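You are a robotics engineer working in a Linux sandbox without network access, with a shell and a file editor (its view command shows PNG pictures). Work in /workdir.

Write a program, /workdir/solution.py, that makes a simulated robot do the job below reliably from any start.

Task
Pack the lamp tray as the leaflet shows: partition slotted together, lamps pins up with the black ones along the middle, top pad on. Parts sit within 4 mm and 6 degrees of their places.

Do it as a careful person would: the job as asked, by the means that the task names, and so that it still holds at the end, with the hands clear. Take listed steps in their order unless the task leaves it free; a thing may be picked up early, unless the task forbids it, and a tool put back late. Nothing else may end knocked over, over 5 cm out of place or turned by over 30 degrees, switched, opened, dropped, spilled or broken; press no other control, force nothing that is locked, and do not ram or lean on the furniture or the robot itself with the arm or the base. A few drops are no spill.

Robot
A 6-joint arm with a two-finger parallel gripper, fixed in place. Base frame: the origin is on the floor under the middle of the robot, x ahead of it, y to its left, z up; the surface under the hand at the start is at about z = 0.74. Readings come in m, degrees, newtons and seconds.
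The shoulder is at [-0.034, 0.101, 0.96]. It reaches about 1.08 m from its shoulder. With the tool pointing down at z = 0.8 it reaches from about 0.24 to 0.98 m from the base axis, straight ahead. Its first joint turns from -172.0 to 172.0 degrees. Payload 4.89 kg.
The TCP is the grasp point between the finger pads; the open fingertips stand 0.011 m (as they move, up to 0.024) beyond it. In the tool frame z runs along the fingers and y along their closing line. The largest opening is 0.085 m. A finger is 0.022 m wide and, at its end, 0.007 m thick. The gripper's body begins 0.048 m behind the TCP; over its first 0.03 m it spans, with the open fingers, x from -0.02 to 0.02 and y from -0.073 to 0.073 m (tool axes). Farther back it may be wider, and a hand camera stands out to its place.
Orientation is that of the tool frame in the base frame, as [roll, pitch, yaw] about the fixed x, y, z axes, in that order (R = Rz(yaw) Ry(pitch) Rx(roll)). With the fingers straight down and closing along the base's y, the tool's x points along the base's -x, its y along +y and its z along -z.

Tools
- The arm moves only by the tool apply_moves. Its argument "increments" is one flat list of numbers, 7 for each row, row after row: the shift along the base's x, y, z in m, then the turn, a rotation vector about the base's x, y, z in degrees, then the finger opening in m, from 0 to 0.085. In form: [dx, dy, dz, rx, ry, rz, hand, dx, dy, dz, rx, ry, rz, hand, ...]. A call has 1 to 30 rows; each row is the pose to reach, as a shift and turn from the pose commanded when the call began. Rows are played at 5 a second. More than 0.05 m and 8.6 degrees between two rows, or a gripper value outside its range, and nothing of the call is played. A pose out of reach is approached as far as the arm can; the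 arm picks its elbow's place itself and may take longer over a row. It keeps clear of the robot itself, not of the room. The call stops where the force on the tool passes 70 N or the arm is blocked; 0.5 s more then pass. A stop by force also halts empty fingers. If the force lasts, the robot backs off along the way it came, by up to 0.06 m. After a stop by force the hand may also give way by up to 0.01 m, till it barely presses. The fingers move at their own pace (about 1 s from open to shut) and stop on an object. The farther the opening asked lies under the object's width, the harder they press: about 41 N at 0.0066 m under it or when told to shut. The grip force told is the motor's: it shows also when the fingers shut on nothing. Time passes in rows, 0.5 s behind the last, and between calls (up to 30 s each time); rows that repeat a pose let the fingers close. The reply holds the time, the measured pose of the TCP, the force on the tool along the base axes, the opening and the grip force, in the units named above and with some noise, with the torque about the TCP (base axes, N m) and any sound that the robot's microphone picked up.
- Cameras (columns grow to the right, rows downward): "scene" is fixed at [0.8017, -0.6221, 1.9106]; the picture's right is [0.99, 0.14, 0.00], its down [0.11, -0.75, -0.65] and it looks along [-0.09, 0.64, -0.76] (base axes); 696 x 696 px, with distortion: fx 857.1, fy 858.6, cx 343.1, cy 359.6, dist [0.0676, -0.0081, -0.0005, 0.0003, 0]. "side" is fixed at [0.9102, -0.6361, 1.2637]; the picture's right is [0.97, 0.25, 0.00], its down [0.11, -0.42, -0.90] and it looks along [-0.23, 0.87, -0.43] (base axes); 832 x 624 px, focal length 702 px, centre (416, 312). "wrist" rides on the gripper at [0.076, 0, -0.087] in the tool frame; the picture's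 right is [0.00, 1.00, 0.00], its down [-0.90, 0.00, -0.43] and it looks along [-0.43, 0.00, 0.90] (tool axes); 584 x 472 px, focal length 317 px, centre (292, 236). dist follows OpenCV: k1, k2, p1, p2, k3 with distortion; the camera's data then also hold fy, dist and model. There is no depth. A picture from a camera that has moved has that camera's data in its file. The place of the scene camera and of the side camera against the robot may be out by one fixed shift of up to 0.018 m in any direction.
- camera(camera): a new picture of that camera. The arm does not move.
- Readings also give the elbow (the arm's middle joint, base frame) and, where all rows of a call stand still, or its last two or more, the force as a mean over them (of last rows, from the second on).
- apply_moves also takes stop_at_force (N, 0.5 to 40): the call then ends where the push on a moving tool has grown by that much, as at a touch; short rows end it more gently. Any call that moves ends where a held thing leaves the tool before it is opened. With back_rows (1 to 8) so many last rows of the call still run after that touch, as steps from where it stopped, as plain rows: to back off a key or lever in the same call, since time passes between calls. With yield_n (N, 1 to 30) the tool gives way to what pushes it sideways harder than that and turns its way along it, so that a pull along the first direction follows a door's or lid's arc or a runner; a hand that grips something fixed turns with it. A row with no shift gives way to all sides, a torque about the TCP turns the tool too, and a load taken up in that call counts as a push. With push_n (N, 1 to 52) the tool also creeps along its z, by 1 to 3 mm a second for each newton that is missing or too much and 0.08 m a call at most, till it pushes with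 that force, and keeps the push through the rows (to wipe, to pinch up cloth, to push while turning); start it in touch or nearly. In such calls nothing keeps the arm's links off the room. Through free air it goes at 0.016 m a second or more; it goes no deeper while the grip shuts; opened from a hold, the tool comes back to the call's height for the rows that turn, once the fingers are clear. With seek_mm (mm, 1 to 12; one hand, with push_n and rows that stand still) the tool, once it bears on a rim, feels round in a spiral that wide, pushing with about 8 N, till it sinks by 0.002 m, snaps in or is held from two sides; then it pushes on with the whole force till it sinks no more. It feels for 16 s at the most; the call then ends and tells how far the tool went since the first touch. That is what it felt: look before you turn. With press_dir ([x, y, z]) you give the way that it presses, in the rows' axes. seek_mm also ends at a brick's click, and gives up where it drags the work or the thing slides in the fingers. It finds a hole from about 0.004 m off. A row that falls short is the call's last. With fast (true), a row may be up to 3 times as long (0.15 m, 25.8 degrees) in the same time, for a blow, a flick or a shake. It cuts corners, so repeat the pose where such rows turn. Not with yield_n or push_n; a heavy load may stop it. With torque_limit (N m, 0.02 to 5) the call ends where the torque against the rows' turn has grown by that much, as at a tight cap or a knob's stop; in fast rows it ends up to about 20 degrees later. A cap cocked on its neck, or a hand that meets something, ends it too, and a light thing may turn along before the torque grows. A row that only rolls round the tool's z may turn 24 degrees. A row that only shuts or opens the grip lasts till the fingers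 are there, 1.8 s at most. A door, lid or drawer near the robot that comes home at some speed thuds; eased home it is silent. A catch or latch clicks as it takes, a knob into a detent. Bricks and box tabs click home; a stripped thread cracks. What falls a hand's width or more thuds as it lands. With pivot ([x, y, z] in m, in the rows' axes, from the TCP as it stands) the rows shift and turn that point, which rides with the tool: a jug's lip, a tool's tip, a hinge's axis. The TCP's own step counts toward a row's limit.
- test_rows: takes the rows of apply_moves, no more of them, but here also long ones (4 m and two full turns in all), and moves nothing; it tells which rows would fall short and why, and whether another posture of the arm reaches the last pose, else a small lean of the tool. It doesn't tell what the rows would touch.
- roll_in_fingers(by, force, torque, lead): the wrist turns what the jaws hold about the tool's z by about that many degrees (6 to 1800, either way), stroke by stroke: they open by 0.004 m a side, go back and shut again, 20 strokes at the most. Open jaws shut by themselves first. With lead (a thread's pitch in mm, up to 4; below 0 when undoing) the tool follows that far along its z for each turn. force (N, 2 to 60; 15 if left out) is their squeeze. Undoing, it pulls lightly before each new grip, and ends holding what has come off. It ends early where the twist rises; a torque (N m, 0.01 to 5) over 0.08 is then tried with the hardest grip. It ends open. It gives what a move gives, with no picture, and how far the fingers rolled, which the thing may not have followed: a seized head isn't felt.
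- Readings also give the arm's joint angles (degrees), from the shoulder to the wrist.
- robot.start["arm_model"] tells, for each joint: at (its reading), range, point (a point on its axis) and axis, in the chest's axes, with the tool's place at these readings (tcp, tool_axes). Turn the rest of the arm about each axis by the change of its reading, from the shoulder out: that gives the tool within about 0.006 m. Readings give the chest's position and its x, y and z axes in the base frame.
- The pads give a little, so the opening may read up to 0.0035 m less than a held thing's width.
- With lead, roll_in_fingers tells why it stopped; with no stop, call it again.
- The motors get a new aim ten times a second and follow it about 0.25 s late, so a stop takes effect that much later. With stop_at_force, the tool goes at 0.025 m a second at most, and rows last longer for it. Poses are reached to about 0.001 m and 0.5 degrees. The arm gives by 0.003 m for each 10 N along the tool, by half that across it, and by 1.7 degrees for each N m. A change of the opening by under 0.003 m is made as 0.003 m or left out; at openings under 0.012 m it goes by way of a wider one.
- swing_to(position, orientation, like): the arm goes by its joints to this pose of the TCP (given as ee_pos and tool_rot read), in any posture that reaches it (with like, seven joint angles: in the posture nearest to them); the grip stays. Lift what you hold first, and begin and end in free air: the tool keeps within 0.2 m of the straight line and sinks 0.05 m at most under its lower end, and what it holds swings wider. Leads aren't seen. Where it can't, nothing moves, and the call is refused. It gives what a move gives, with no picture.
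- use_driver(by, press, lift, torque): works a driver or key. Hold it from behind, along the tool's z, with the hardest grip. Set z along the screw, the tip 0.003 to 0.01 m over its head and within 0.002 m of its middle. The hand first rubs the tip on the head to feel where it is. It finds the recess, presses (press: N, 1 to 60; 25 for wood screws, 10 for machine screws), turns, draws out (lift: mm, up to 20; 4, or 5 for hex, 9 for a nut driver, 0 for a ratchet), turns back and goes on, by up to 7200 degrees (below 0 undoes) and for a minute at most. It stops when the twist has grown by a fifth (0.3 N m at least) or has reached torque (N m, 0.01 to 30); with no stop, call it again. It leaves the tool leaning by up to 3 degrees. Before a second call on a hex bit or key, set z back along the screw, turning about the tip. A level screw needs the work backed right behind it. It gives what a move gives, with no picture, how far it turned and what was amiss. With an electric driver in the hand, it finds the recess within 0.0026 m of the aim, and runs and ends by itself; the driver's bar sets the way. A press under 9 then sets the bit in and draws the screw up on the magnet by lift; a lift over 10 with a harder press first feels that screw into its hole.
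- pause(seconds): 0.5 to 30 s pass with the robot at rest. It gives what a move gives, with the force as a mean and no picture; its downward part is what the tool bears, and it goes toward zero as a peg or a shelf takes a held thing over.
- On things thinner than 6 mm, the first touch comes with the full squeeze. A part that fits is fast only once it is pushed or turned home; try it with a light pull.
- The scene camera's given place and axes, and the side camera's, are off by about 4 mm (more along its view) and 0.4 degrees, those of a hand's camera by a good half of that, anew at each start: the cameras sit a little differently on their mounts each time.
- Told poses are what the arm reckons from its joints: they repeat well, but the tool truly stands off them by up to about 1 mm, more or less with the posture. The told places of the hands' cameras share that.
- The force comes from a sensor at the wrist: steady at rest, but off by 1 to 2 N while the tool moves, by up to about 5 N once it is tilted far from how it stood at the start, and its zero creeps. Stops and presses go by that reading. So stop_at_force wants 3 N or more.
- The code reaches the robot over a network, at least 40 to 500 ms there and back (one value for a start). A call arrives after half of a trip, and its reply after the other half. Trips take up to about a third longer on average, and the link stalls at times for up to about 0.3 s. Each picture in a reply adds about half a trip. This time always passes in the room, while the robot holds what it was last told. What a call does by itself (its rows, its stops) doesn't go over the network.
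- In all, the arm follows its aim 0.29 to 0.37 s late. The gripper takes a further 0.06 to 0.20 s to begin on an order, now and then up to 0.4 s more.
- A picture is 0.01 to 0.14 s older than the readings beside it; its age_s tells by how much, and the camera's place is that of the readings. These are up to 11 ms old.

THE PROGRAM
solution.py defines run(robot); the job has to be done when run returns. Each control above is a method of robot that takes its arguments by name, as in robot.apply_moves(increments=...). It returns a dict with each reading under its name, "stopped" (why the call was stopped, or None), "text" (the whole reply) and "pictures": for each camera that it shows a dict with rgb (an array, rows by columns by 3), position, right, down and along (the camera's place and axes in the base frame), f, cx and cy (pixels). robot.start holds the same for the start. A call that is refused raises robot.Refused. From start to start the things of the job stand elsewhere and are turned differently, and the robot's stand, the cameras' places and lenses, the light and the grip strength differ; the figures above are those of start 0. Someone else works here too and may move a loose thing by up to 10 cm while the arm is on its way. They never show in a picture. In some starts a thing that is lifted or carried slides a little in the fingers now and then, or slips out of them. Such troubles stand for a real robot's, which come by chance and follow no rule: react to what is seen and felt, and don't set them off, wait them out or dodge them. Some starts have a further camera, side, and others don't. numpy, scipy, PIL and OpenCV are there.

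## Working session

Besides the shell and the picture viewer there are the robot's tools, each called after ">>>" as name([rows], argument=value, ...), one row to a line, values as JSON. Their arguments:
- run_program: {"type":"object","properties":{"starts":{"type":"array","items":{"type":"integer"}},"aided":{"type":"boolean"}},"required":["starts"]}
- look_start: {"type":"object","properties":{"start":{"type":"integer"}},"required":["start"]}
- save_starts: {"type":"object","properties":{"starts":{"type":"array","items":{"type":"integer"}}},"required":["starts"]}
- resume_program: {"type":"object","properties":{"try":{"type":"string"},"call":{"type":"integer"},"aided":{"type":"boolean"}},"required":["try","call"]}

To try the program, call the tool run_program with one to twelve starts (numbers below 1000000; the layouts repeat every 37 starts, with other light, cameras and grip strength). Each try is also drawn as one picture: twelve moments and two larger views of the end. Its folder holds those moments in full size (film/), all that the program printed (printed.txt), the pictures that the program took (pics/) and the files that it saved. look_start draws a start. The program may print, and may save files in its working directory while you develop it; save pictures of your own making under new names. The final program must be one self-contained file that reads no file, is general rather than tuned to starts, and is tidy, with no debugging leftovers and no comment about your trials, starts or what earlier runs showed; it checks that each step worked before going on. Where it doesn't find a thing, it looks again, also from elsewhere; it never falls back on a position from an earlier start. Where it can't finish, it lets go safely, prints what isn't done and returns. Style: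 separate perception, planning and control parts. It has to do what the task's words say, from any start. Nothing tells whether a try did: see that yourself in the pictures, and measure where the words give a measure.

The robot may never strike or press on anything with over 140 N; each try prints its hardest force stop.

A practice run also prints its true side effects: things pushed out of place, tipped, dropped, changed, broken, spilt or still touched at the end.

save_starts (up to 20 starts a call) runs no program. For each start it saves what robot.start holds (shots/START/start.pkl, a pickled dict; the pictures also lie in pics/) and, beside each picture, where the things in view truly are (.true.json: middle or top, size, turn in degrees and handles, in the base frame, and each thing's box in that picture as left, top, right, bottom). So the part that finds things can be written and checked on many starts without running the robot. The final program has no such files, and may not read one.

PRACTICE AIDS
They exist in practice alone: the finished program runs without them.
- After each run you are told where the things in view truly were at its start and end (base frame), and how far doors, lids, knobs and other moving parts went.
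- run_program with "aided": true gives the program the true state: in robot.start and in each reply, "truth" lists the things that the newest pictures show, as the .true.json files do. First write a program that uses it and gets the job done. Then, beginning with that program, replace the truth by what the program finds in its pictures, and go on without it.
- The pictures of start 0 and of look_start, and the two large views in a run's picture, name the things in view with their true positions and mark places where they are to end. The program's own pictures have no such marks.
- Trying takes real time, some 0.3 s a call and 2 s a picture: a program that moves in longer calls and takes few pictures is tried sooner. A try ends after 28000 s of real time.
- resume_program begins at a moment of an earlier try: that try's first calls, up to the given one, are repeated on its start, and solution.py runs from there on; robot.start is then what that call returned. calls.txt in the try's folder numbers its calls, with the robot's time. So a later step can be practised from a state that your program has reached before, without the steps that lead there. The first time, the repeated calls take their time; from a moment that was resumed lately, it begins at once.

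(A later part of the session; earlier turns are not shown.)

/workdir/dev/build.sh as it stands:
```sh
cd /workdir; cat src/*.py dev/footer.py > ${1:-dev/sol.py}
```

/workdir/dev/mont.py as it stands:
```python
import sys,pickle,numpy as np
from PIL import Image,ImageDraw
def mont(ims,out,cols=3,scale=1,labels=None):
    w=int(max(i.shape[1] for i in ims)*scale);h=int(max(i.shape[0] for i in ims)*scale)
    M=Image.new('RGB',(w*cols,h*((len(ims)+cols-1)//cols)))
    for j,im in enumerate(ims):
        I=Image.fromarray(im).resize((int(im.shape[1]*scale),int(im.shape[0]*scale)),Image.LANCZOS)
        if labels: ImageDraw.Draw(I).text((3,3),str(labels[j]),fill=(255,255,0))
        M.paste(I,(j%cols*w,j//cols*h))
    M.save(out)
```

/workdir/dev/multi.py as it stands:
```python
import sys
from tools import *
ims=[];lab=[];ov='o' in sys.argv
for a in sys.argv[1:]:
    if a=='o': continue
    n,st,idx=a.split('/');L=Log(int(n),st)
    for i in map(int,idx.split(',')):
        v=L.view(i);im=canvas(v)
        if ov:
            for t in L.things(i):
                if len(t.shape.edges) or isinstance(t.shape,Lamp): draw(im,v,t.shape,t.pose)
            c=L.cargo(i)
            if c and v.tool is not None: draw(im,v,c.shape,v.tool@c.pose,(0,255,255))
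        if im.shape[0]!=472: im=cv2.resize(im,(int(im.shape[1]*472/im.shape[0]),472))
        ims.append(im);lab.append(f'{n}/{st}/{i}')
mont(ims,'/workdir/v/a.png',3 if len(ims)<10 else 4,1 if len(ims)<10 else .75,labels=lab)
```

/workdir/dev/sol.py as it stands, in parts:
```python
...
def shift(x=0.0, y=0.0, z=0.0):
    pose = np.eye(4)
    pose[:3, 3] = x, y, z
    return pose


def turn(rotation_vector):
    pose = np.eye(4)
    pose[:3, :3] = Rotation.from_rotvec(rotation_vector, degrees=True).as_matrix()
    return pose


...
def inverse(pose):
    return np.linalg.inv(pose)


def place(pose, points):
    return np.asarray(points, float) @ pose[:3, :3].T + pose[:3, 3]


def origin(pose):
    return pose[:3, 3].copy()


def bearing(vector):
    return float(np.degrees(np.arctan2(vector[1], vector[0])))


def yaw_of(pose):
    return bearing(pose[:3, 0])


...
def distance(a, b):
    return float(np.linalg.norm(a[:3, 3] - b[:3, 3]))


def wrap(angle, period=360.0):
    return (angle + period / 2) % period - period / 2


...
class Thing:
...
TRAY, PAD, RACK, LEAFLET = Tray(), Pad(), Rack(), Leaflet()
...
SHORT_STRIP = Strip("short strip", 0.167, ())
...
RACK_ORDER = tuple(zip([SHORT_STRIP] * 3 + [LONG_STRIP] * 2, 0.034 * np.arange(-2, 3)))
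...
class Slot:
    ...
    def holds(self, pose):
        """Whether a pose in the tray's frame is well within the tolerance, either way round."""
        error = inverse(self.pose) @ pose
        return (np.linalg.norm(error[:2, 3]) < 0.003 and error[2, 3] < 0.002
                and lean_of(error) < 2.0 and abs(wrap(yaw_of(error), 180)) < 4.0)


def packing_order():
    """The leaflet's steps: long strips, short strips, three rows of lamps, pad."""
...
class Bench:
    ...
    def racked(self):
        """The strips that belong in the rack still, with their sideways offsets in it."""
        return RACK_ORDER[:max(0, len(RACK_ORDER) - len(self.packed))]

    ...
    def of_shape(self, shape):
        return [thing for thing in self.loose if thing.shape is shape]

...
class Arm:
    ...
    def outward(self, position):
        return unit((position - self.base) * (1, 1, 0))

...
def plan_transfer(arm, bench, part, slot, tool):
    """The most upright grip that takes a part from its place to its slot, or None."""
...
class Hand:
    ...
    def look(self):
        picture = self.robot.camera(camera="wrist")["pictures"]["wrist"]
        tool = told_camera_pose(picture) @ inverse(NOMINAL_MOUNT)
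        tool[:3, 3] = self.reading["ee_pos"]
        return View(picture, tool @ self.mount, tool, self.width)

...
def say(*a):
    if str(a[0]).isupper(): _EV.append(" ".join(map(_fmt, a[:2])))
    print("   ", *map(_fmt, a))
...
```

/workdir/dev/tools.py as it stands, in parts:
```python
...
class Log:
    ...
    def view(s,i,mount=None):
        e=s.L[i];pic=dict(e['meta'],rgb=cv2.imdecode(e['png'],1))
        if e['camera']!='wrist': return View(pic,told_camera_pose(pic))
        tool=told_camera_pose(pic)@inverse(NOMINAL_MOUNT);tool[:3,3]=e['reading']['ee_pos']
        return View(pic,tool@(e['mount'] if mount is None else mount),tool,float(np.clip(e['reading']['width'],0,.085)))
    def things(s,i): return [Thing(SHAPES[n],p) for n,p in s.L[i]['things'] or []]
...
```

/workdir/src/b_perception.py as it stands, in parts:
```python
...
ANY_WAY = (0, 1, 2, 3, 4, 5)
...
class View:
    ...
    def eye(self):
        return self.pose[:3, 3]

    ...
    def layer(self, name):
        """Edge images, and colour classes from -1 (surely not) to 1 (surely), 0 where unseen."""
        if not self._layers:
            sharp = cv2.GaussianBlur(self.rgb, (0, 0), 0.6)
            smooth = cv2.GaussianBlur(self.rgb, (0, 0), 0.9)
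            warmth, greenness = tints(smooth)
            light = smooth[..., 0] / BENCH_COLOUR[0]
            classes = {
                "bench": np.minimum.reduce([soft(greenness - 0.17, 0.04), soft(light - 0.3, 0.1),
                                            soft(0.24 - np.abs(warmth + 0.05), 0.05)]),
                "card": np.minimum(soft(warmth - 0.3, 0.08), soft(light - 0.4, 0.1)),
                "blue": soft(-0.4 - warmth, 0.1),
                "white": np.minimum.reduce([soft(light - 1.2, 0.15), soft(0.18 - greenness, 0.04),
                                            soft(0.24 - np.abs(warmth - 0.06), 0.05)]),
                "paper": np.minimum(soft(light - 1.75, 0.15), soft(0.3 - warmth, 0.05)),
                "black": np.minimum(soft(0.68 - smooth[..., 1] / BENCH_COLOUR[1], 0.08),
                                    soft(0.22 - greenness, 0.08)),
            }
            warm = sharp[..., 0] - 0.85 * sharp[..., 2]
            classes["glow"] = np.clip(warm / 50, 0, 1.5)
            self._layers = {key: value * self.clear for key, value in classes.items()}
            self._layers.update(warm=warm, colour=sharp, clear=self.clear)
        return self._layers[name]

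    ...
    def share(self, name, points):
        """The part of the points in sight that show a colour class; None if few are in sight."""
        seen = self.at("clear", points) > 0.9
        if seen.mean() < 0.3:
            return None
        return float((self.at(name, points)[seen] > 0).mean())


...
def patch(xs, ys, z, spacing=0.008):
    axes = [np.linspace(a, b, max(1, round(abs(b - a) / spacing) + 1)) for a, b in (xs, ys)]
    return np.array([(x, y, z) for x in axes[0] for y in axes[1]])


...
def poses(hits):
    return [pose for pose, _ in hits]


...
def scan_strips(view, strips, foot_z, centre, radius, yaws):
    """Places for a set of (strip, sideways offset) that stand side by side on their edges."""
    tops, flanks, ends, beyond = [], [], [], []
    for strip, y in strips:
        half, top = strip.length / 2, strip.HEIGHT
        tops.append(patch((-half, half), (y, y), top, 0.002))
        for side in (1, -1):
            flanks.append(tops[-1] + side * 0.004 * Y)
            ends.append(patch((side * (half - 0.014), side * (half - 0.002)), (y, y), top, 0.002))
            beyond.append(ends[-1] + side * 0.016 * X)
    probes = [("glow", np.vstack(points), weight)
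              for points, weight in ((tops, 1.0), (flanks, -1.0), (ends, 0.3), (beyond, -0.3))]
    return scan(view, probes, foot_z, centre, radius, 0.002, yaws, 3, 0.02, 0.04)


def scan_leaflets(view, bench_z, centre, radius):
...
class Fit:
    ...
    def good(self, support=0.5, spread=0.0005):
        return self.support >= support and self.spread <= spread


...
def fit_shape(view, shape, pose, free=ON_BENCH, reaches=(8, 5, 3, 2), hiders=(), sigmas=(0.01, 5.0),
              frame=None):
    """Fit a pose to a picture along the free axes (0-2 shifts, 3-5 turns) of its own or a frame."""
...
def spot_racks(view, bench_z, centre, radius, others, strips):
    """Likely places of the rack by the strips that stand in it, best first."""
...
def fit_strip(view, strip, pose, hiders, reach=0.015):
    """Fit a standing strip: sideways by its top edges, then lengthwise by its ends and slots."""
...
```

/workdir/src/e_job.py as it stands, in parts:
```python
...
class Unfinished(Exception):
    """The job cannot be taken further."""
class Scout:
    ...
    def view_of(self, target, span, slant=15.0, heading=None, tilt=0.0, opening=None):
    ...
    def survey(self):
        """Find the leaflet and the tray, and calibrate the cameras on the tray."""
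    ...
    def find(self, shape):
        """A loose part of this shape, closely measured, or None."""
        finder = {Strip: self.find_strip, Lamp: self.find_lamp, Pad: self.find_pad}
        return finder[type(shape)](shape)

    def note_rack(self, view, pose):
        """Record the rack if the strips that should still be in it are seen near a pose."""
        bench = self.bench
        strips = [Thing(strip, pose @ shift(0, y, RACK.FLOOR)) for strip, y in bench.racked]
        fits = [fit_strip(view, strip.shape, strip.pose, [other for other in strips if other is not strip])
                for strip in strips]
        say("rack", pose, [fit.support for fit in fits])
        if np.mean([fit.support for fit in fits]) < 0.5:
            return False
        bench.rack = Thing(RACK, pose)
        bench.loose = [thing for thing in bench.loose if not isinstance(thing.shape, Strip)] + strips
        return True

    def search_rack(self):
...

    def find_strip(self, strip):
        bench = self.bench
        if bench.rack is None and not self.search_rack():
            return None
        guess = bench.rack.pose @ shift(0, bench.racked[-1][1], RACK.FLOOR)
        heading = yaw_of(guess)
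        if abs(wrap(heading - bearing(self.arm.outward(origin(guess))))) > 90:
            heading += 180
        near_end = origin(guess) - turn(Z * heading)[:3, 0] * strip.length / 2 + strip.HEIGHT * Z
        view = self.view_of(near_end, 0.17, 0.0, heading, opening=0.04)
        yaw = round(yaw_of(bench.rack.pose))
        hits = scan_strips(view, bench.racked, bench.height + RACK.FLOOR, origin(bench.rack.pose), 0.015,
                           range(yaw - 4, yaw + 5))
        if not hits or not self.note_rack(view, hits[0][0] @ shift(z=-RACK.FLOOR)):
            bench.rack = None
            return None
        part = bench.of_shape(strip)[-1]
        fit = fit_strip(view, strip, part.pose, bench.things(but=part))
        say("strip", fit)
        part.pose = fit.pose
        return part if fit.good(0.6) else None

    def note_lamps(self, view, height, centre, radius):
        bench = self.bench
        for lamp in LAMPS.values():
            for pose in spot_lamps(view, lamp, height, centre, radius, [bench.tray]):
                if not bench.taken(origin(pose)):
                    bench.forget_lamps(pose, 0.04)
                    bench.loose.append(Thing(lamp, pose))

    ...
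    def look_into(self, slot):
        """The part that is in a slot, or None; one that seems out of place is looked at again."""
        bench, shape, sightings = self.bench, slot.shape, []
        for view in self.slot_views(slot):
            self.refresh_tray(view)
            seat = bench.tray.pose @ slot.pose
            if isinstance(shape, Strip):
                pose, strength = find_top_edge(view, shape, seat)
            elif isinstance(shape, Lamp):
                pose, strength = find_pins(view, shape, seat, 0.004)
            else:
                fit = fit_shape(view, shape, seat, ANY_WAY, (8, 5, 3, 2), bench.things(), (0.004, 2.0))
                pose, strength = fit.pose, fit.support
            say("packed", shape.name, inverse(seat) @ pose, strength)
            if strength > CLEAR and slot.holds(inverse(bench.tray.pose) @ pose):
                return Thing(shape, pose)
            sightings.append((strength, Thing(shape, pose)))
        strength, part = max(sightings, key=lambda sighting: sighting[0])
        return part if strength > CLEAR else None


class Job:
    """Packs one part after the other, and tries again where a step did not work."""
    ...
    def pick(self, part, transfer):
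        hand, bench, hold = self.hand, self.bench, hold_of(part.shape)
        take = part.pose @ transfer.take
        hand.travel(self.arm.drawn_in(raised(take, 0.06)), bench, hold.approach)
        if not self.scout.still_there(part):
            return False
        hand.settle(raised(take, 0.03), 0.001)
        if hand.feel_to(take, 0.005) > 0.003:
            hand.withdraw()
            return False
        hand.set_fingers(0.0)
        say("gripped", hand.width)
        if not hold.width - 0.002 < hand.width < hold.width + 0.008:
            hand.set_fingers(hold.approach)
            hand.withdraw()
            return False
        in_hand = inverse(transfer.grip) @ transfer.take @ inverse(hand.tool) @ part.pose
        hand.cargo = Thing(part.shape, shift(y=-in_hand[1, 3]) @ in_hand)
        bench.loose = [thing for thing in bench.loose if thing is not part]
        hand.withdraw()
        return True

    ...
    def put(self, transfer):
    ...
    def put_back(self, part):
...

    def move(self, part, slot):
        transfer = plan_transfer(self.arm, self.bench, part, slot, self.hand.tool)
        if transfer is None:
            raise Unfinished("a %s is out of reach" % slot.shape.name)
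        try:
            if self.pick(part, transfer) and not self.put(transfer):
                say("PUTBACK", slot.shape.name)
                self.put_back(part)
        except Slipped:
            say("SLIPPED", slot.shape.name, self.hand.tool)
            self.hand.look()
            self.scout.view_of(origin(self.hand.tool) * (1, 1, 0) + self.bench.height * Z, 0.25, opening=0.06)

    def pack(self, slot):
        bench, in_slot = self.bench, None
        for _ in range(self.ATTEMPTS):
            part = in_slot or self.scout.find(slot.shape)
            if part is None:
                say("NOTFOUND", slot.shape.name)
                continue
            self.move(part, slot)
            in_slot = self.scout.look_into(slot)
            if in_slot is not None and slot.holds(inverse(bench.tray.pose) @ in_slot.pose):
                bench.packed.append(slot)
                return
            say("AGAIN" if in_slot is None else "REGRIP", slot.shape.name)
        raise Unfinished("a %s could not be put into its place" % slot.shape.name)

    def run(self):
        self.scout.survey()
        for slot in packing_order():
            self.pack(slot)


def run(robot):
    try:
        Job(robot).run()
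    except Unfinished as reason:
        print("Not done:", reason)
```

```bash
cd /workdir && python3 dev/multi.py o 9/3/8,10,11 && cp v/a.png v/b.png && grep -v "^ *$" runs/009_start6/printed.txt | sed -n 236,250p | cut -c1-200
```

```text
    tray [0.1 -0.0 0.0 | 0.0 0.0 0.0] 0.9720 0.0001
    packed white lamp [-1.0 0.0 0.0 | 0.0 0.0 -0.0] 0.4873
PIC 93 call 393 scene t 802.0
PIC 94 call 395 wrist t 807.1
    pad Fit([1129.5 32.8 739.5 | 0.0 0.0 40.7] 1.00 0.06mm)
PIC 95 call 397 wrist t 810.1
    pad Fit([1129.4 32.6 739.5 | 0.0 0.0 40.7] 0.99 0.04mm)
PIC 96 call 400 wrist t 817.1
    above [-0.2 0.6 0.0 | 0.0 0.0 0.0] 1.0000 0.0000
    gripped 0.0178
PIC 97 call 410 wrist t 839.9
    tray [-0.3 -0.0 0.0 | 0.0 0.0 -0.1] 0.9970 0.0000
    packed top pad [2.6 -1.7 13.5 | 0.0 -0.0 -0.0] 0.4884
PIC 98 call 412 wrist t 843.2
    tray [0.2 -0.1 0.0 | 0.0 0.0 -0.0] 0.9974 0.0000
```

View /workdir/v/b.png

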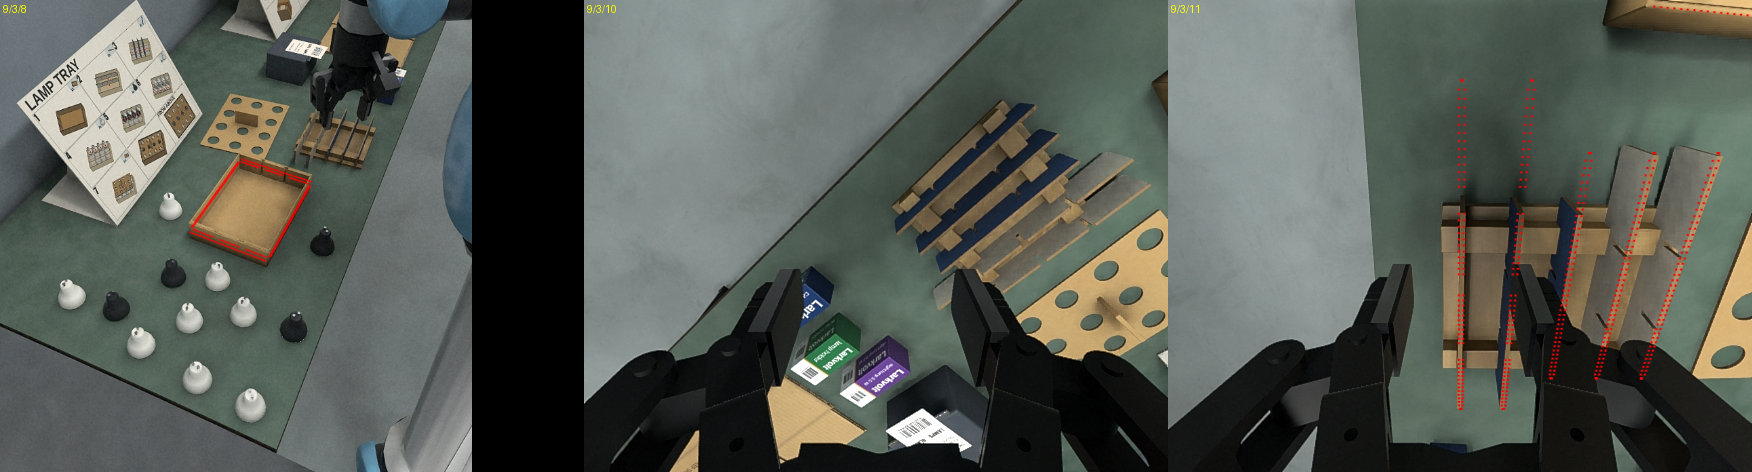

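```bash
cd /workdir && for d in runs/008_* runs/009_*; do echo $d; grep "^    rack\|scene offset" $d/printed.txt | head -8 | cut -c1-130; done 2>&1 | head -120
```

```text
runs/008_start1
    scene offset [ 0.00627096 -0.00624281  0.        ] 0.7407
    rack [897.0 -75.5 740.0 | 0.0 0.0 138.0] (0.5000 0.1778 0.0889 0.1467 0.4433)
    rack [873.0 -53.5 740.0 | 0.0 0.0 -42.0] (0.5000 0.1667 0.0778 0.1250 0.4135)
    rack [925.0 -45.5 740.0 | 0.0 0.0 -42.0] (0.1412 0.1000 0.1778 0.4231 0.0000)
    rack [947.0 194.5 740.0 | 0.0 0.0 16.0] (0.0000 0.1818 0.1333 0.0896 0.0000)
    rack [969.0 200.5 740.0 | 0.0 0.0 16.0] (0.0000 0.2029 0.0824 0.0946 0.0000)
    rack [931.0 260.5 740.0 | -0.0 -0.0 -164.0] (0.0000 0.0000 0.0000 0.0964 0.1294)
    rack [898.7 -35.6 740.0 | 0.0 0.0 -42.0] (0.0000 0.0000 0.0000 0.0000 0.5424)
runs/008_start27
    scene offset [0.00510252 0.00251944 0.        ] 0.6939
    rack [881.2 -227.4 740.2 | 0.0 0.0 -32.0] (0.8889 0.9444 0.9333 0.8953 0.9200)
    rack [881.2 -227.4 740.2 | 0.0 0.0 -33.0] (1.0000 1.0000 0.8980 0.9342 0.9231)
    rack [879.2 -225.4 740.2 | 0.0 0.0 -33.0] (1.0000 0.8980 0.8909 0.9200)
    rack [885.2 -229.4 740.2 | 0.0 0.0 -33.0] (0.8923 0.8214 1.0000)
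    rack [881.2 -227.4 740.2 | 0.0 0.0 -33.0] (0.6481 0.8556)
    rack [881.2 -227.4 740.2 | 0.0 0.0 -33.0] (0.8111)
runs/008_start29
    scene offset [ 0.01851328 -0.0180652   0.        ] 0.3621
    rack [916.9 -59.5 740.0 | 0.0 0.0 -40.0] (0.9481 0.8111 0.8222 0.8750 1.0000)
    rack [914.9 -59.5 740.0 | 0.0 0.0 -41.0] (1.0000 0.9821 0.8627 0.9067 0.9808)
    rack [914.9 -59.5 740.0 | 0.0 0.0 -41.0] (1.0000 0.8776 0.8421 0.9231)
    rack [914.9 -59.5 740.0 | 0.0 0.0 -41.0] (0.8806 0.7500 0.9889)
    rack [914.9 -59.5 740.0 | 0.0 0.0 -41.0] (0.6316 0.8778)
    rack [914.9 -59.5 740.0 | 0.0 0.0 -41.0] (0.7778)
runs/008_start6
    scene offset [ 0.01339165 -0.00155871  0.        ] 0.6565
    rack [911.1 -149.5 739.2 | 0.0 0.0 -48.0] (0.8111 0.9778 0.9792 0.9385 0.9167)
    rack [911.1 -149.5 739.2 | 0.0 0.0 -49.0] (1.0000 0.9828 0.9038 0.9589 0.9519)
    rack [911.1 -149.5 739.2 | 0.0 0.0 -49.0] (1.0000 0.9615 0.9216 0.9904)
    rack [911.1 -149.5 739.2 | 0.0 0.0 -49.0] (0.8806 0.7407 0.9889)
    rack [911.1 -151.5 739.2 | 0.0 0.0 -49.0] (0.6038 0.8222)
    rack [911.1 -149.5 739.2 | 0.0 0.0 -49.0] (0.8889)
runs/009_start2
    scene offset [ 0.00398629 -0.01293592  0.        ] 0.5093
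    rack [915.5 3.2 740.0 | 0.0 0.0 -44.0] (0.5000 0.1444 0.0000 0.1500 0.1346)
    rack [891.5 27.2 740.0 | 0.0 0.0 -46.0] (0.5000 0.1889 0.0889 0.0769 0.1346)
    rack [867.5 3.2 740.0 | 0.0 0.0 136.0] (0.2111 0.1111 0.1889 0.4135 0.3404)
    rack [901.5 -328.8 740.0 | 0.0 0.0 -48.0] (0.0000 0.0000 0.0000 0.0000 0.3019)
    rack [828.2 -159.4 740.0 | 0.0 0.0 -40.0] (0.8111 0.6667 0.6222 0.7349 1.0000)
    rack [824.2 -157.4 740.0 | 0.0 0.0 -40.0] (1.0000 0.9107 0.9020 0.9571 0.9286)
    rack [824.2 -157.4 740.0 | 0.0 0.0 -40.0] (1.0000 0.8980 0.9057 0.8646)
runs/009_start29
    scene offset [ 0.01818202 -0.0186394   0.        ] 0.3738
    rack [915.3 -59.1 740.1 | 0.0 0.0 -40.0] (0.8111 1.0000 0.9667 0.9615 0.9529)
    rack [917.3 -61.1 740.1 | 0.0 0.0 -41.0] (1.0000 0.9821 0.8627 0.9200 0.9712)
    rack [917.3 -61.1 740.1 | 0.0 0.0 -41.0] (1.0000 0.9020 0.8750 0.8846)
    rack [917.3 -61.1 740.1 | 0.0 0.0 -41.0] (0.8806 0.7759 0.9667)
    rack [915.3 -59.1 740.1 | 0.0 0.0 -41.0] (0.6415 0.8889)
    rack [915.3 -59.1 740.1 | 0.0 0.0 -41.0] (0.8000)
runs/009_start3
    scene offset [-0.02188367  0.00903643  0.        ] 0.5000
    rack [858.0 -185.5 739.5 | 0.0 0.0 138.0] (0.9651 0.8161 0.4889 0.4327 0.5577)
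    rack [856.0 -183.5 739.5 | 0.0 0.0 137.0] (0.9322 0.8333 0.5319 0.4930 0.6146)
    rack [854.0 -181.5 739.5 | 0.0 0.0 137.0] (0.9310 0.8269 0.4651 0.4928 0.5638)
    rack [854.0 -181.5 739.5 | 0.0 0.0 137.0] (0.9298 0.8269 0.4118 0.4923 0.5638)
    rack [852.0 -179.5 739.5 | 0.0 0.0 137.0] (0.9286 0.8200 0.4490 0.4925 0.5435)
    rack [852.0 -179.5 739.5 | 0.0 0.0 137.0] (0.9286 0.8200 0.4419 0.4925 0.5484)
    rack [854.0 -181.5 739.5 | 0.0 0.0 137.0] (0.9286 0.8600 0.4500 0.4769 0.5543)
runs/009_start4
    scene offset [0.01381672 0.00094923 0.        ] 0.6729
    rack [909.6 -103.1 738.8 | 0.0 0.0 -52.0] (0.8778 0.9889 1.0000 0.9519 0.9519)
    rack [911.6 -107.1 738.8 | 0.0 0.0 -52.0] (1.0000 1.0000 0.9184 0.9481 0.9712)
    rack [909.6 -103.1 738.8 | 0.0 0.0 -52.0] (1.0000 1.0000 0.8571 0.9091 1.0000)
    rack [909.6 -103.1 738.8 | 0.0 0.0 -52.0] (1.0000 0.8776 0.9074 0.9327)
    rack [911.6 -105.1 738.8 | 0.0 0.0 -52.0] (0.8923 0.8103 1.0000)
    rack [909.6 -103.1 738.8 | 0.0 0.0 -52.0] (0.7018 0.8444)
    rack [911.6 -105.1 738.8 | 0.0 0.0 -51.0] (0.6552 0.8333)
runs/009_start5
    scene offset [ 0.02266138 -0.02102144  0.        ] 0.4743
    rack [859.4 -68.9 739.3 | 0.0 0.0 -32.0] (0.7368 0.8916 1.0000 1.0000 0.8846)
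    rack [859.4 -68.9 739.3 | 0.0 0.0 -33.0] (1.0000 0.9655 0.8600 0.9359 0.9808)
    rack [859.4 -68.9 739.3 | 0.0 0.0 -33.0] (1.0000 0.9200 0.9273 0.8846)
    rack [859.4 -68.9 739.3 | 0.0 0.0 -33.0] (0.8806 0.7931 1.0000)
    rack [859.4 -68.9 739.3 | 0.0 0.0 -33.0] (0.6667 0.8667)
    rack [859.4 -68.9 739.3 | 0.0 0.0 -33.0] (0.8111)
runs/009_start6
    scene offset [ 0.01423301 -0.00171845  0.        ] 0.5070
    rack [911.5 -151.1 739.5 | 0.0 0.0 -48.0] (0.8214 0.9333 1.0000 1.0000 0.9038)
    rack [911.5 -151.1 739.5 | 0.0 0.0 -49.0] (1.0000 1.0000 0.9444 0.9595 1.0000)
    rack [911.5 -151.1 739.5 | 0.0 0.0 -49.0] (1.0000 0.9623 0.9057 0.9712)
    rack [911.5 -151.1 739.5 | 0.0 0.0 -49.0] (1.0000 0.9434 0.9038 0.9519)
    rack [911.5 -151.1 739.5 | 0.0 0.0 -49.0] (0.8841 0.7407 1.0000)
    rack [911.5 -151.1 739.5 | 0.0 0.0 -49.0] (0.5962 0.9667)
    rack [911.5 -149.1 739.5 | 0.0 0.0 -49.0] (0.9444)
runs/009_start7
    scene offset [-0.01421731 -0.01595742  0.        ] 0.4977
    rack [836.1 -195.8 740.4 | 0.0 0.0 -42.0] (0.9333 0.7444 0.7444 0.9529 1.0000)
    rack [836.1 -195.8 740.4 | 0.0 0.0 -43.0] (1.0000 0.9821 0.8936 0.9125 0.9808)
    rack [838.1 -197.8 740.4 | 0.0 0.0 -43.0] (1.0000 0.8958 0.8772 0.8846)
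    rack [838.1 -197.8 740.4 | 0.0 0.0 -43.0] (0.8806 0.7627 0.9889)
    rack [838.1 -197.8 740.4 | 0.0 0.0 -43.0] (0.6721 0.9444)
    rack [836.1 -195.8 740.4 | 0.0 0.0 -43.0] (0.7778)
runs/009_start8
    scene offset [ 0.00537381 -0.00070842  0.        ] 0.6145
    rack [1059.4 52.9 739.6 | 0.0 0.0 38.0] (0.5065 0.2222 0.1222 0.1250 0.5111)
    rack [1029.4 34.9 739.6 | -0.0 -0.0 -140.0] (0.5094 0.2000 0.1667 0.0769 0.3820)
    rack [1013.4 54.9 739.6 | 0.0 0.0 40.0] (0.1778 0.1111 0.1556 0.0698 0.0000)
    rack [1005.4 330.9 739.6 | -0.0 -0.0 -136.0] (0.0000 0.1020 0.0000 0.0000 0.0000)
    rack [947.4 350.9 739.6 | 0.0 0.0 76.0] (0.0000 0.3148 0.2373 0.0000 0.0000)
    rack [981.4 346.9 739.6 | 0.0 0.0 74.0] (0.0000 0.0000 0.2157 0.2727 0.0000)
    rack [813.5 -110.8 739.6 | 0.0 0.0 -52.0] (1.0000 0.9111 0.9222 0.9231 1.0000)
```

```bash
cd /workdir && python3 dev/multi.py o 9/6/94,95,96 && cp v/a.png v/b.png; sed -n 395,412p runs/009_start6/calls.txt | cut -c1-260; ls runs/009_start6 runs/009_start6/film
```

```text
395 807.4 s camera
396 810.1 s apply_moves
397 810.3 s camera
398 816.1 s apply_moves
399 817.1 s apply_moves
400 817.3 s camera
401 820.4 s apply_moves
402 823.0 s apply_moves
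403 825.6 s apply_moves
404 827.0 s apply_moves
405 828.9 s apply_moves
406 831.1 s apply_moves
407 833.1 s apply_moves
408 838.1 s apply_moves
409 839.9 s apply_moves
410 840.1 s camera
411 843.2 s apply_moves
412 843.4 s camera
runs/009_start6:
calls.txt
film
film.png
log.pkl
pics
printed.txt
solution.py

runs/009_start6/film:
00_0s.png
01_32s.png
02_73s.png
03_112s.png
04_159s.png
05_225s.png
06_342s.png
07_472s.png
08_587s.png
09_688s.png
10_848s.png
11_977s.png
```

View /workdir/v/b.png

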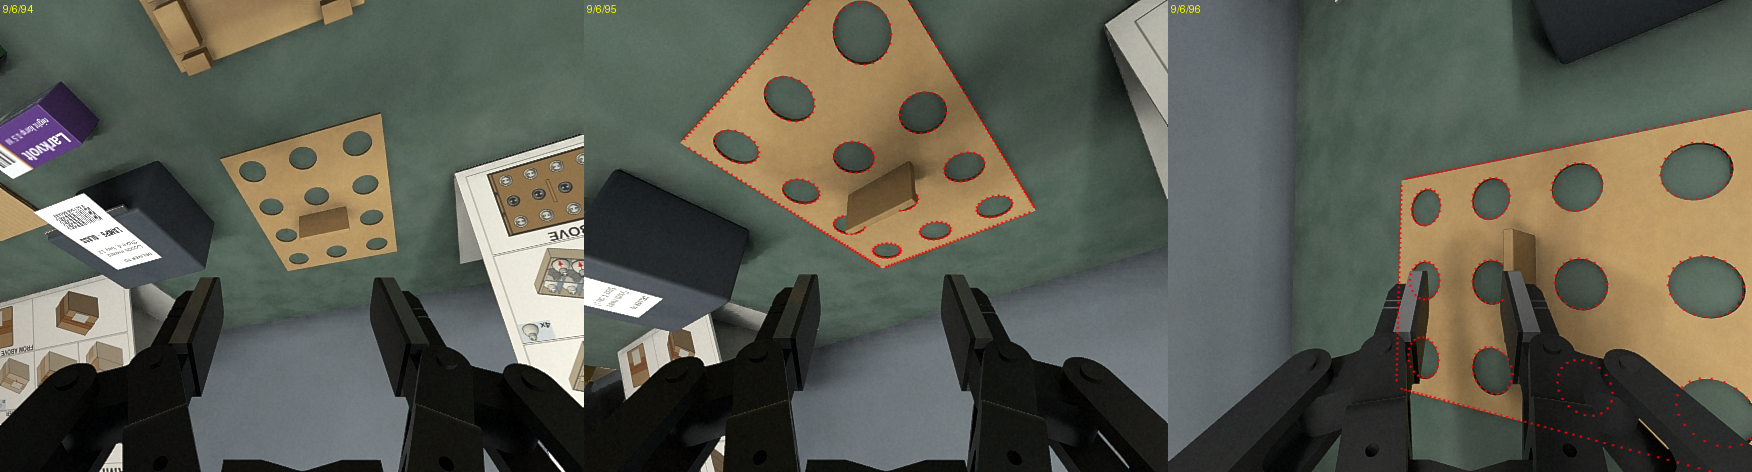

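```bash
cd /workdir
python3 - <<'E'
import re
p='src/b_perception.py';s=open(p).read()
s=s.replace('''            classes["glow"] = np.clip(warm / 50, 0, 1.5)
''','''            classes["glow"] = np.clip(warm / 50, 0, 1.5)
            classes["only blue"] = np.maximum(classes["blue"], 0)
''')
s=s.replace('''    probes = [("glow", np.vstack(points), weight)
              for points, weight in ((tops, 1.0), (flanks, -1.0), (ends, 0.3), (beyond, -0.3))]
''','''    probes = [("glow", np.vstack(points), weight)
              for points, weight in ((tops, 1.0), (flanks, -1.0), (ends, 0.3), (beyond, -0.3))]
    probes += [("only blue", top - 0.01 * Z, 0.1 if strip is SHORT_STRIP else -0.1)
               for top, (strip, _) in zip(tops, strips)]
''')
open(p,'w').write(s)
E
cat > dev/t20.py <<'E'
from tools import *
import glob
for d in sorted(glob.glob('/workdir/runs/00[89]_*')):
    n,k=re.findall(r'(\d+)_start(\d+)',d)[0];L=Log(int(n),k)
    txt=open(d+'/printed.txt').read().split('\n')
    # pictures followed by a 'rack' line with five supports
    idx=[];cur=None
    for l in txt:
        if l.startswith('PIC'): cur=int(l.split()[1])
        if l.startswith('    rack') and len(l.split('(')[1].split())==5 and cur not in idx: idx.append(cur)
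    for i in idx[:3]:
        v=L.view(i);th=L.things(i);tray=th[0]
        ax=v.pose[:3,2];c=v.eye+ax*(tray.pose[2,3]-v.eye[2])/ax[2]
        out=[]
        for pose in spot_racks(v,tray.pose[2,3],c,0.4,[tray.pose],RACK_ORDER)[:3]:
            strips=[Thing(s,pose@shift(0,y,RACK.FLOOR)) for s,y in RACK_ORDER]
            fits=[fit_strip(v,s.shape,s.pose,[o for o in strips if o is not s]) for s in strips]
            out.append(fmt(pose)+' %.2f'%np.mean([f.support for f in fits]))
        print(n,k,i,*out)
E
python3 dev/t20.py
```

```text
008 1 11 [898.6 -76.3 740.0 | 0.0 0.0 138.0] 0.28 [870.6 -52.3 740.0 | 0.0 0.0 -42.0] 0.18 [874.6 -102.3 740.0 | 0.0 0.0 138.0] 0.32
008 1 12 [898.7 -36.1 740.0 | 0.0 0.0 -42.0] 0.11 [920.7 -10.1 740.0 | 0.0 0.0 -42.0] 0.11 [872.7 -12.1 740.0 | 0.0 0.0 -42.0] 0.12
008 1 13 [861.2 -33.8 740.0 | 0.0 0.0 178.0] 0.05 [873.2 -67.8 740.0 | 0.0 0.0 0.0] 0.13 [863.2 0.2 740.0 | 0.0 0.0 -2.0] 0.11
008 27 11 [879.5 -225.7 740.2 | 0.0 0.0 -32.0] 0.92 [863.5 -255.7 740.2 | 0.0 0.0 -32.0] 0.67 [857.5 -211.7 740.2 | 0.0 0.0 -32.0] 0.67
008 27 12 [884.6 -228.9 740.2 | 0.0 0.0 -32.0] 0.94 [862.6 -214.9 740.2 | 0.0 0.0 -32.0] 0.78 [840.6 -200.9 740.2 | 0.0 0.0 -32.0] 0.62
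008 29 10 [916.6 -59.3 740.0 | 0.0 0.0 -40.0] 0.89 [890.6 -37.3 740.0 | 0.0 0.0 140.0] 0.68 [938.6 -33.3 740.0 | 0.0 0.0 -42.0] 0.66
008 29 11 [913.9 -58.7 740.0 | 0.0 0.0 -40.0] 0.95 [887.9 -36.7 740.0 | 0.0 0.0 -40.0] 0.70 [871.9 -22.7 740.0 | 0.0 0.0 -40.0] 0.61
008 6 11 [910.8 -148.8 739.2 | 0.0 0.0 -48.0] 0.93 [888.8 -124.8 739.2 | 0.0 0.0 132.0] 0.71 [936.8 -126.8 739.2 | 0.0 0.0 -48.0] 0.73
008 6 12 [910.8 -149.0 739.2 | 0.0 0.0 -48.0] 0.97 [890.8 -127.0 739.2 | 0.0 0.0 -48.0] 0.71 [876.8 -111.0 739.2 | 0.0 0.0 -48.0] 0.62
009 2 12 [913.4 4.5 740.0 | 0.0 0.0 -44.0] 0.19 [891.4 26.5 740.0 | 0.0 0.0 -46.0] 0.19 [891.4 -19.5 740.0 | 0.0 0.0 136.0] 0.23
009 2 13 [825.5 -158.0 740.0 | 0.0 0.0 -40.0] 0.76 [847.5 -132.0 740.0 | 0.0 0.0 -40.0] 0.56 [781.5 -210.0 740.0 | 0.0 0.0 140.0] 0.42
009 2 14 [824.7 -157.3 740.0 | 0.0 0.0 -40.0] 0.94 [802.7 -139.3 740.0 | 0.0 0.0 -40.0] 0.70 [786.7 -125.3 740.0 | 0.0 0.0 -40.0] 0.60
009 29 10 [915.5 -59.5 740.1 | 0.0 0.0 -40.0] 0.94 [893.5 -85.5 740.1 | 0.0 0.0 -40.0] 0.72 [889.5 -37.5 740.1 | 0.0 0.0 140.0] 0.71
009 29 11 [917.4 -60.9 740.1 | 0.0 0.0 -40.0] 0.95 [893.4 -40.9 740.1 | 0.0 0.0 -40.0] 0.71 [877.4 -26.9 740.1 | 0.0 0.0 -40.0] 0.63
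009 3 10 [883.7 -208.9 739.5 | 0.0 0.0 -42.0] 0.87 [863.7 -190.9 739.5 | 0.0 0.0 -42.0] 0.67 [905.7 -182.9 739.5 | 0.0 0.0 -42.0] 0.76
009 3 11 [883.4 -207.2 739.5 | 0.0 0.0 -42.0] 0.90 [855.4 -183.2 739.5 | 0.0 0.0 138.0] 0.67 [907.4 -183.2 739.5 | 0.0 0.0 -42.0] 0.78
009 3 12 [881.3 -205.7 739.5 | 0.0 0.0 -42.0] 0.88 [859.3 -185.7 739.5 | 0.0 0.0 138.0] 0.67 [903.3 -179.7 739.5 | 0.0 0.0 -42.0] 0.78
009 4 10 [911.6 -106.7 738.8 | 0.0 0.0 -52.0] 0.95 [891.6 -80.7 738.8 | 0.0 0.0 128.0] 0.73 [883.6 -124.7 738.8 | 0.0 0.0 -52.0] 0.69
009 4 11 [909.3 -103.5 738.8 | 0.0 0.0 -52.0] 0.97 [895.3 -85.5 738.8 | 0.0 0.0 -52.0] 0.74 [881.3 -67.5 738.8 | 0.0 0.0 -52.0] 0.66
009 4 18 [910.9 -105.1 738.8 | 0.0 0.0 -52.0] 0.96 [896.9 -87.1 738.8 | 0.0 0.0 -52.0] 0.78 [880.9 -67.1 738.8 | 0.0 0.0 -52.0] 0.66
009 5 10 [858.7 -68.1 739.3 | 0.0 0.0 -32.0] 0.90 [874.7 -38.1 739.3 | 0.0 0.0 -32.0] 0.74 [876.7 -80.1 739.3 | 0.0 0.0 -32.0] 0.72
009 5 11 [858.3 -68.1 739.3 | 0.0 0.0 -32.0] 0.95 [836.3 -54.1 739.3 | 0.0 0.0 -32.0] 0.76 [814.3 -40.1 739.3 | 0.0 0.0 -32.0] 0.67
009 6 10 [912.0 -151.4 739.5 | 0.0 0.0 -48.0] 0.93 [886.0 -173.4 739.5 | 0.0 0.0 -48.0] 0.68 [938.0 -181.4 739.5 | 0.0 0.0 132.0] 0.76
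009 6 11 [910.4 -148.2 739.5 | 0.0 0.0 -48.0] 0.98 [884.4 -120.2 739.5 | 0.0 0.0 -48.0] 0.68 [868.4 -102.2 739.5 | 0.0 0.0 -48.0] 0.66
009 7 10 [836.2 -196.0 740.4 | 0.0 0.0 -42.0] 0.88 [818.2 -180.0 740.4 | 0.0 0.0 -42.0] 0.72 [858.2 -170.0 740.4 | 0.0 0.0 -42.0] 0.65
009 7 11 [836.7 -196.9 740.4 | 0.0 0.0 -42.0] 0.95 [808.7 -170.9 740.4 | 0.0 0.0 -42.0] 0.69 [790.7 -154.9 740.4 | 0.0 0.0 -42.0] 0.63
009 8 10 [1059.6 53.2 739.6 | 0.0 0.0 38.0] 0.29 [1033.6 33.2 739.6 | 0.0 0.0 38.0] 0.23 [1013.6 55.2 739.6 | 0.0 0.0 40.0] 0.11
009 8 11 [812.0 -107.6 739.6 | 0.0 0.0 -52.0] 0.95 [786.0 -129.6 739.6 | 0.0 0.0 -52.0] 0.70 [834.0 -135.6 739.6 | 0.0 0.0 128.0] 0.74
009 8 12 [811.2 -108.1 739.6 | 0.0 0.0 -52.0] 0.95 [789.2 -80.1 739.6 | 0.0 0.0 -52.0] 0.69 [837.2 -86.1 739.6 | 0.0 0.0 -52.0] 0.71
```

```bash
cd /workdir && python3 - <<'E'
p='src/b_perception.py';s=open(p).read()
s+='''

def face_matches(view, strip, pose):
    """Short strips are blue and long ones are not; a strip seen edge on passes."""
    eye = place(inverse(pose), view.eye)
    if abs(eye[1]) < 0.3 * eye[2]:
        return True
    side = np.sign(eye[1]) * strip.THICKNESS / 2
    blue = view.share("blue", place(pose, patch((-0.07, 0.07), (side, side), strip.HEIGHT - 0.008)))
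    return blue is None or (blue > 0.4) == (strip is SHORT_STRIP)


def fit_packed_pad(view, seat, hiders):
    """The pad in or on the tray; the rim looks much like its edge, so several heights are tried."""
    fits = [fit_shape(view, PAD, raised_seat, ANY_WAY, reaches, hiders, (0.004, 2.0))
            for raised_seat in (seat, seat @ shift(z=0.007), seat @ shift(z=0.014))
            for reaches in ((3, 2, 2), (8, 5, 3, 2))]
    return max(fits, key=lambda fit: fit.support)
'''
open(p,'w').write(s)

p='src/e_job.py';s=open(p).read()
s=s.replace('''        if np.mean([fit.support for fit in fits]) < 0.5:
            return False
''','''        if not all(fit.support > 0.45 and face_matches(view, strip.shape, fit.pose)
                   for strip, fit in zip(strips, fits)):
            return False
''')
old=s[s.index("    def find_strip(self, strip):"):s.index("    def note_lamps(")]
new='''    def find_strip(self, strip):
        bench = self.bench
        if bench.rack is None and not self.search_rack():
            return None
        rack = bench.rack.pose
        guess = rack @ shift(0, bench.racked[-1][1], RACK.FLOOR)
        ahead = bearing(self.arm.outward(origin(guess)))
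        heading = ahead + wrap(yaw_of(guess) - ahead, 180)
        near_end = origin(guess) - turn(Z * heading)[:3, 0] * strip.length / 2 + strip.HEIGHT * Z
        for span, veer in ((0.17, 0), (0.2, 15), (0.2, -15)):
            view = self.view_of(near_end, span, 0.0, heading + veer, opening=0.04)
            hits = scan_strips(view, bench.racked, bench.height + RACK.FLOOR, origin(rack), 0.015,
                               yaw_of(rack) + np.arange(-4, 5))
            if any(self.note_rack(view, pose @ shift(z=-RACK.FLOOR)) for pose in poses(hits)[:1]):
                part = bench.of_shape(strip)[-1]
                fit = fit_strip(view, strip, part.pose, bench.things(but=part))
                say("strip", fit)
                if fit.good(0.6):
                    part.pose = fit.pose
                    return part
        bench.rack = None
        return None

'''
s=s.replace(old,new)
s=s.replace('''                fit = fit_shape(view, shape, seat, ANY_WAY, (8, 5, 3, 2), bench.things(), (0.004, 2.0))
                pose, strength = fit.pose, fit.support
''','''                fit = fit_packed_pad(view, seat, bench.things())
                pose, strength = fit.pose, fit.support * fit.good(0.7)
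''')
s=s.replace("if not hold.width - 0.002 < hand.width < hold.width + 0.008:","if not hold.width - 0.002 < hand.width < hold.approach - 0.005:")
old=s[s.index("    def move(self, part, slot):"):]
new='''    def move(self, part, slot):
        """Take a part to its slot; False if it could not be picked up."""
        transfer = plan_transfer(self.arm, self.bench, part, slot, self.hand.tool)
        if transfer is None:
            raise Unfinished("a %s is out of reach" % slot.shape.name)
        try:
            if not self.pick(part, transfer):
                say("NOPICK", slot.shape.name)
                return False
            if not self.put(transfer):
                say("PUTBACK", slot.shape.name)
                self.put_back(part)
        except Slipped:
            say("SLIPPED", slot.shape.name + " %.0f %.0f" % (1e3 * distance(self.hand.tool, part.pose @ transfer.take), 1e3 * distance(self.hand.tool, self.bench.tray.pose @ transfer.seat @ transfer.grip)), self.hand.tool)
            self.hand.look()
            self.scout.view_of(origin(self.hand.tool) * (1, 1, 0) + self.bench.height * Z, 0.25, opening=0.06)
        return True

    def pack(self, slot):
        bench, in_slot = self.bench, None
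        for _ in range(self.ATTEMPTS):
            part = in_slot or self.scout.find(slot.shape)
            if part is None:
                say("NOTFOUND", slot.shape.name)
                continue
            if self.move(part, slot) or in_slot:
                in_slot = self.scout.look_into(slot)
                if in_slot is not None and slot.holds(inverse(bench.tray.pose) @ in_slot.pose):
                    bench.packed.append(slot)
                    return
                say("AGAIN" if in_slot is None else "REGRIP", slot.shape.name)
        raise Unfinished("a %s could not be put into its place" % slot.shape.name)

    def run(self):
        self.scout.survey()
        for slot in packing_order():
            self.pack(slot)


def run(robot):
    try:
        Job(robot).run()
    except Unfinished as reason:
        print("Not done:", reason)
'''
s=s.replace(old,new)
open(p,'w').write(s)
E
cat > dev/t21.py <<'E'
from tools import *
import glob
for d in sorted(glob.glob('/workdir/runs/00[89]_*')):
    n,k=re.findall(r'(\d+)_start(\d+)',d)[0];L=Log(int(n),k)
    txt=open(d+'/printed.txt').read().split('\n')
    idx=[];cur=None;ridx=[]
    for l in txt:
        if l.startswith('PIC'): cur=int(l.split()[1])
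        if l.startswith('    packed top pad'): idx.append(cur)
        if l.startswith('    strip Fit'): ridx.append(cur)
    out=[]
    for i in idx[:3]:
        v=L.view(i);th=L.things(i);seat=th[0].pose@packing_order()[-1].pose
        f=fit_packed_pad(v,seat,th);out.append(fmt(inverse(seat)@f.pose)+' %.2f'%f.support)
    fm=[]
    for i in ridx:
        v=L.view(i);th=L.things(i+1) if i+1<len(L) else []
        rack=[t for t in th if t.shape is RACK]
        if not rack: continue
        fm.append(''.join('ny'[int(face_matches(v,s,rack[0].pose@shift(0,y,RACK.FLOOR)))] for s,y in RACK_ORDER[:5-L.L[i]['packed']]))
    print(n,k,*out,*fm)
E
python3 dev/t21.py
```

```text
008 1 [-0.1 -0.0 -0.6 | -0.4 0.0 -0.0] 1.00 [0.1 0.3 -0.5 | -0.3 0.0 -0.0] 1.00 yyyyy yyyy yyy yy y
008 27 [0.2 -0.4 -0.8 | -0.3 0.0 0.3] 1.00 [0.6 -0.4 -0.5 | -0.1 -0.1 0.3] 1.00 yyyyy yyyy yyy yy y
008 29 yyyyy yyyy yyy yy y
008 6 yyyyy yyyy yyy yy y
009 2 [0.9 -0.1 -0.7 | -0.5 0.1 0.3] 1.00 [0.7 0.1 -0.5 | -0.3 -0.0 0.3] 1.00 yyyyy yyyy yyy yy y
009 29 [0.1 1.1 -0.4 | -0.0 0.1 0.0] 1.00 [0.5 1.1 -0.7 | -0.0 0.1 0.0] 1.00 yyyyy yyyy yyy yy y
009 3 nnyyy nnyyy nnyyy nnyyy nnyyy
009 4 [-0.2 -0.3 -0.1 | -0.4 0.0 -0.2] 1.00 yyyyy yyyyy yyyy yyy yy yy y
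009 5 [0.6 0.7 -0.6 | -0.3 0.1 -0.3] 1.00 [0.5 0.4 -0.7 | -0.3 -0.0 -0.3] 1.00 [0.9 -0.0 -0.6 | -0.1 0.1 -0.3] 1.00 yyyyy yyyy yyy yy y
009 6 [2.3 -1.8 13.5 | 0.0 -0.0 -0.1] 0.48 [-1.6 -2.0 16.4 | -2.6 0.0 0.0] 0.39 [1.9 0.0 13.4 | -0.0 0.0 -0.0] 0.55 yyyyy yyyy yyyy yyy yy y
009 7 [-0.2 0.0 -0.6 | -0.3 0.1 -0.1] 0.98 [-0.2 1.4 -0.8 | -0.1 -0.0 -0.2] 1.00 yyyyy yyyy yyy yy y
009 8 [-0.7 0.2 -0.5 | -0.4 0.1 -0.0] 1.00 [-0.4 0.3 -0.3 | -0.2 0.0 -0.0] 1.00 yyyyy yyyy yyy yy y
```

```bash
cd /workdir && bash dev/build.sh solution.py && python3 -c "import ast;ast.parse(open('solution.py').read())"
```

```text
(no output)
```

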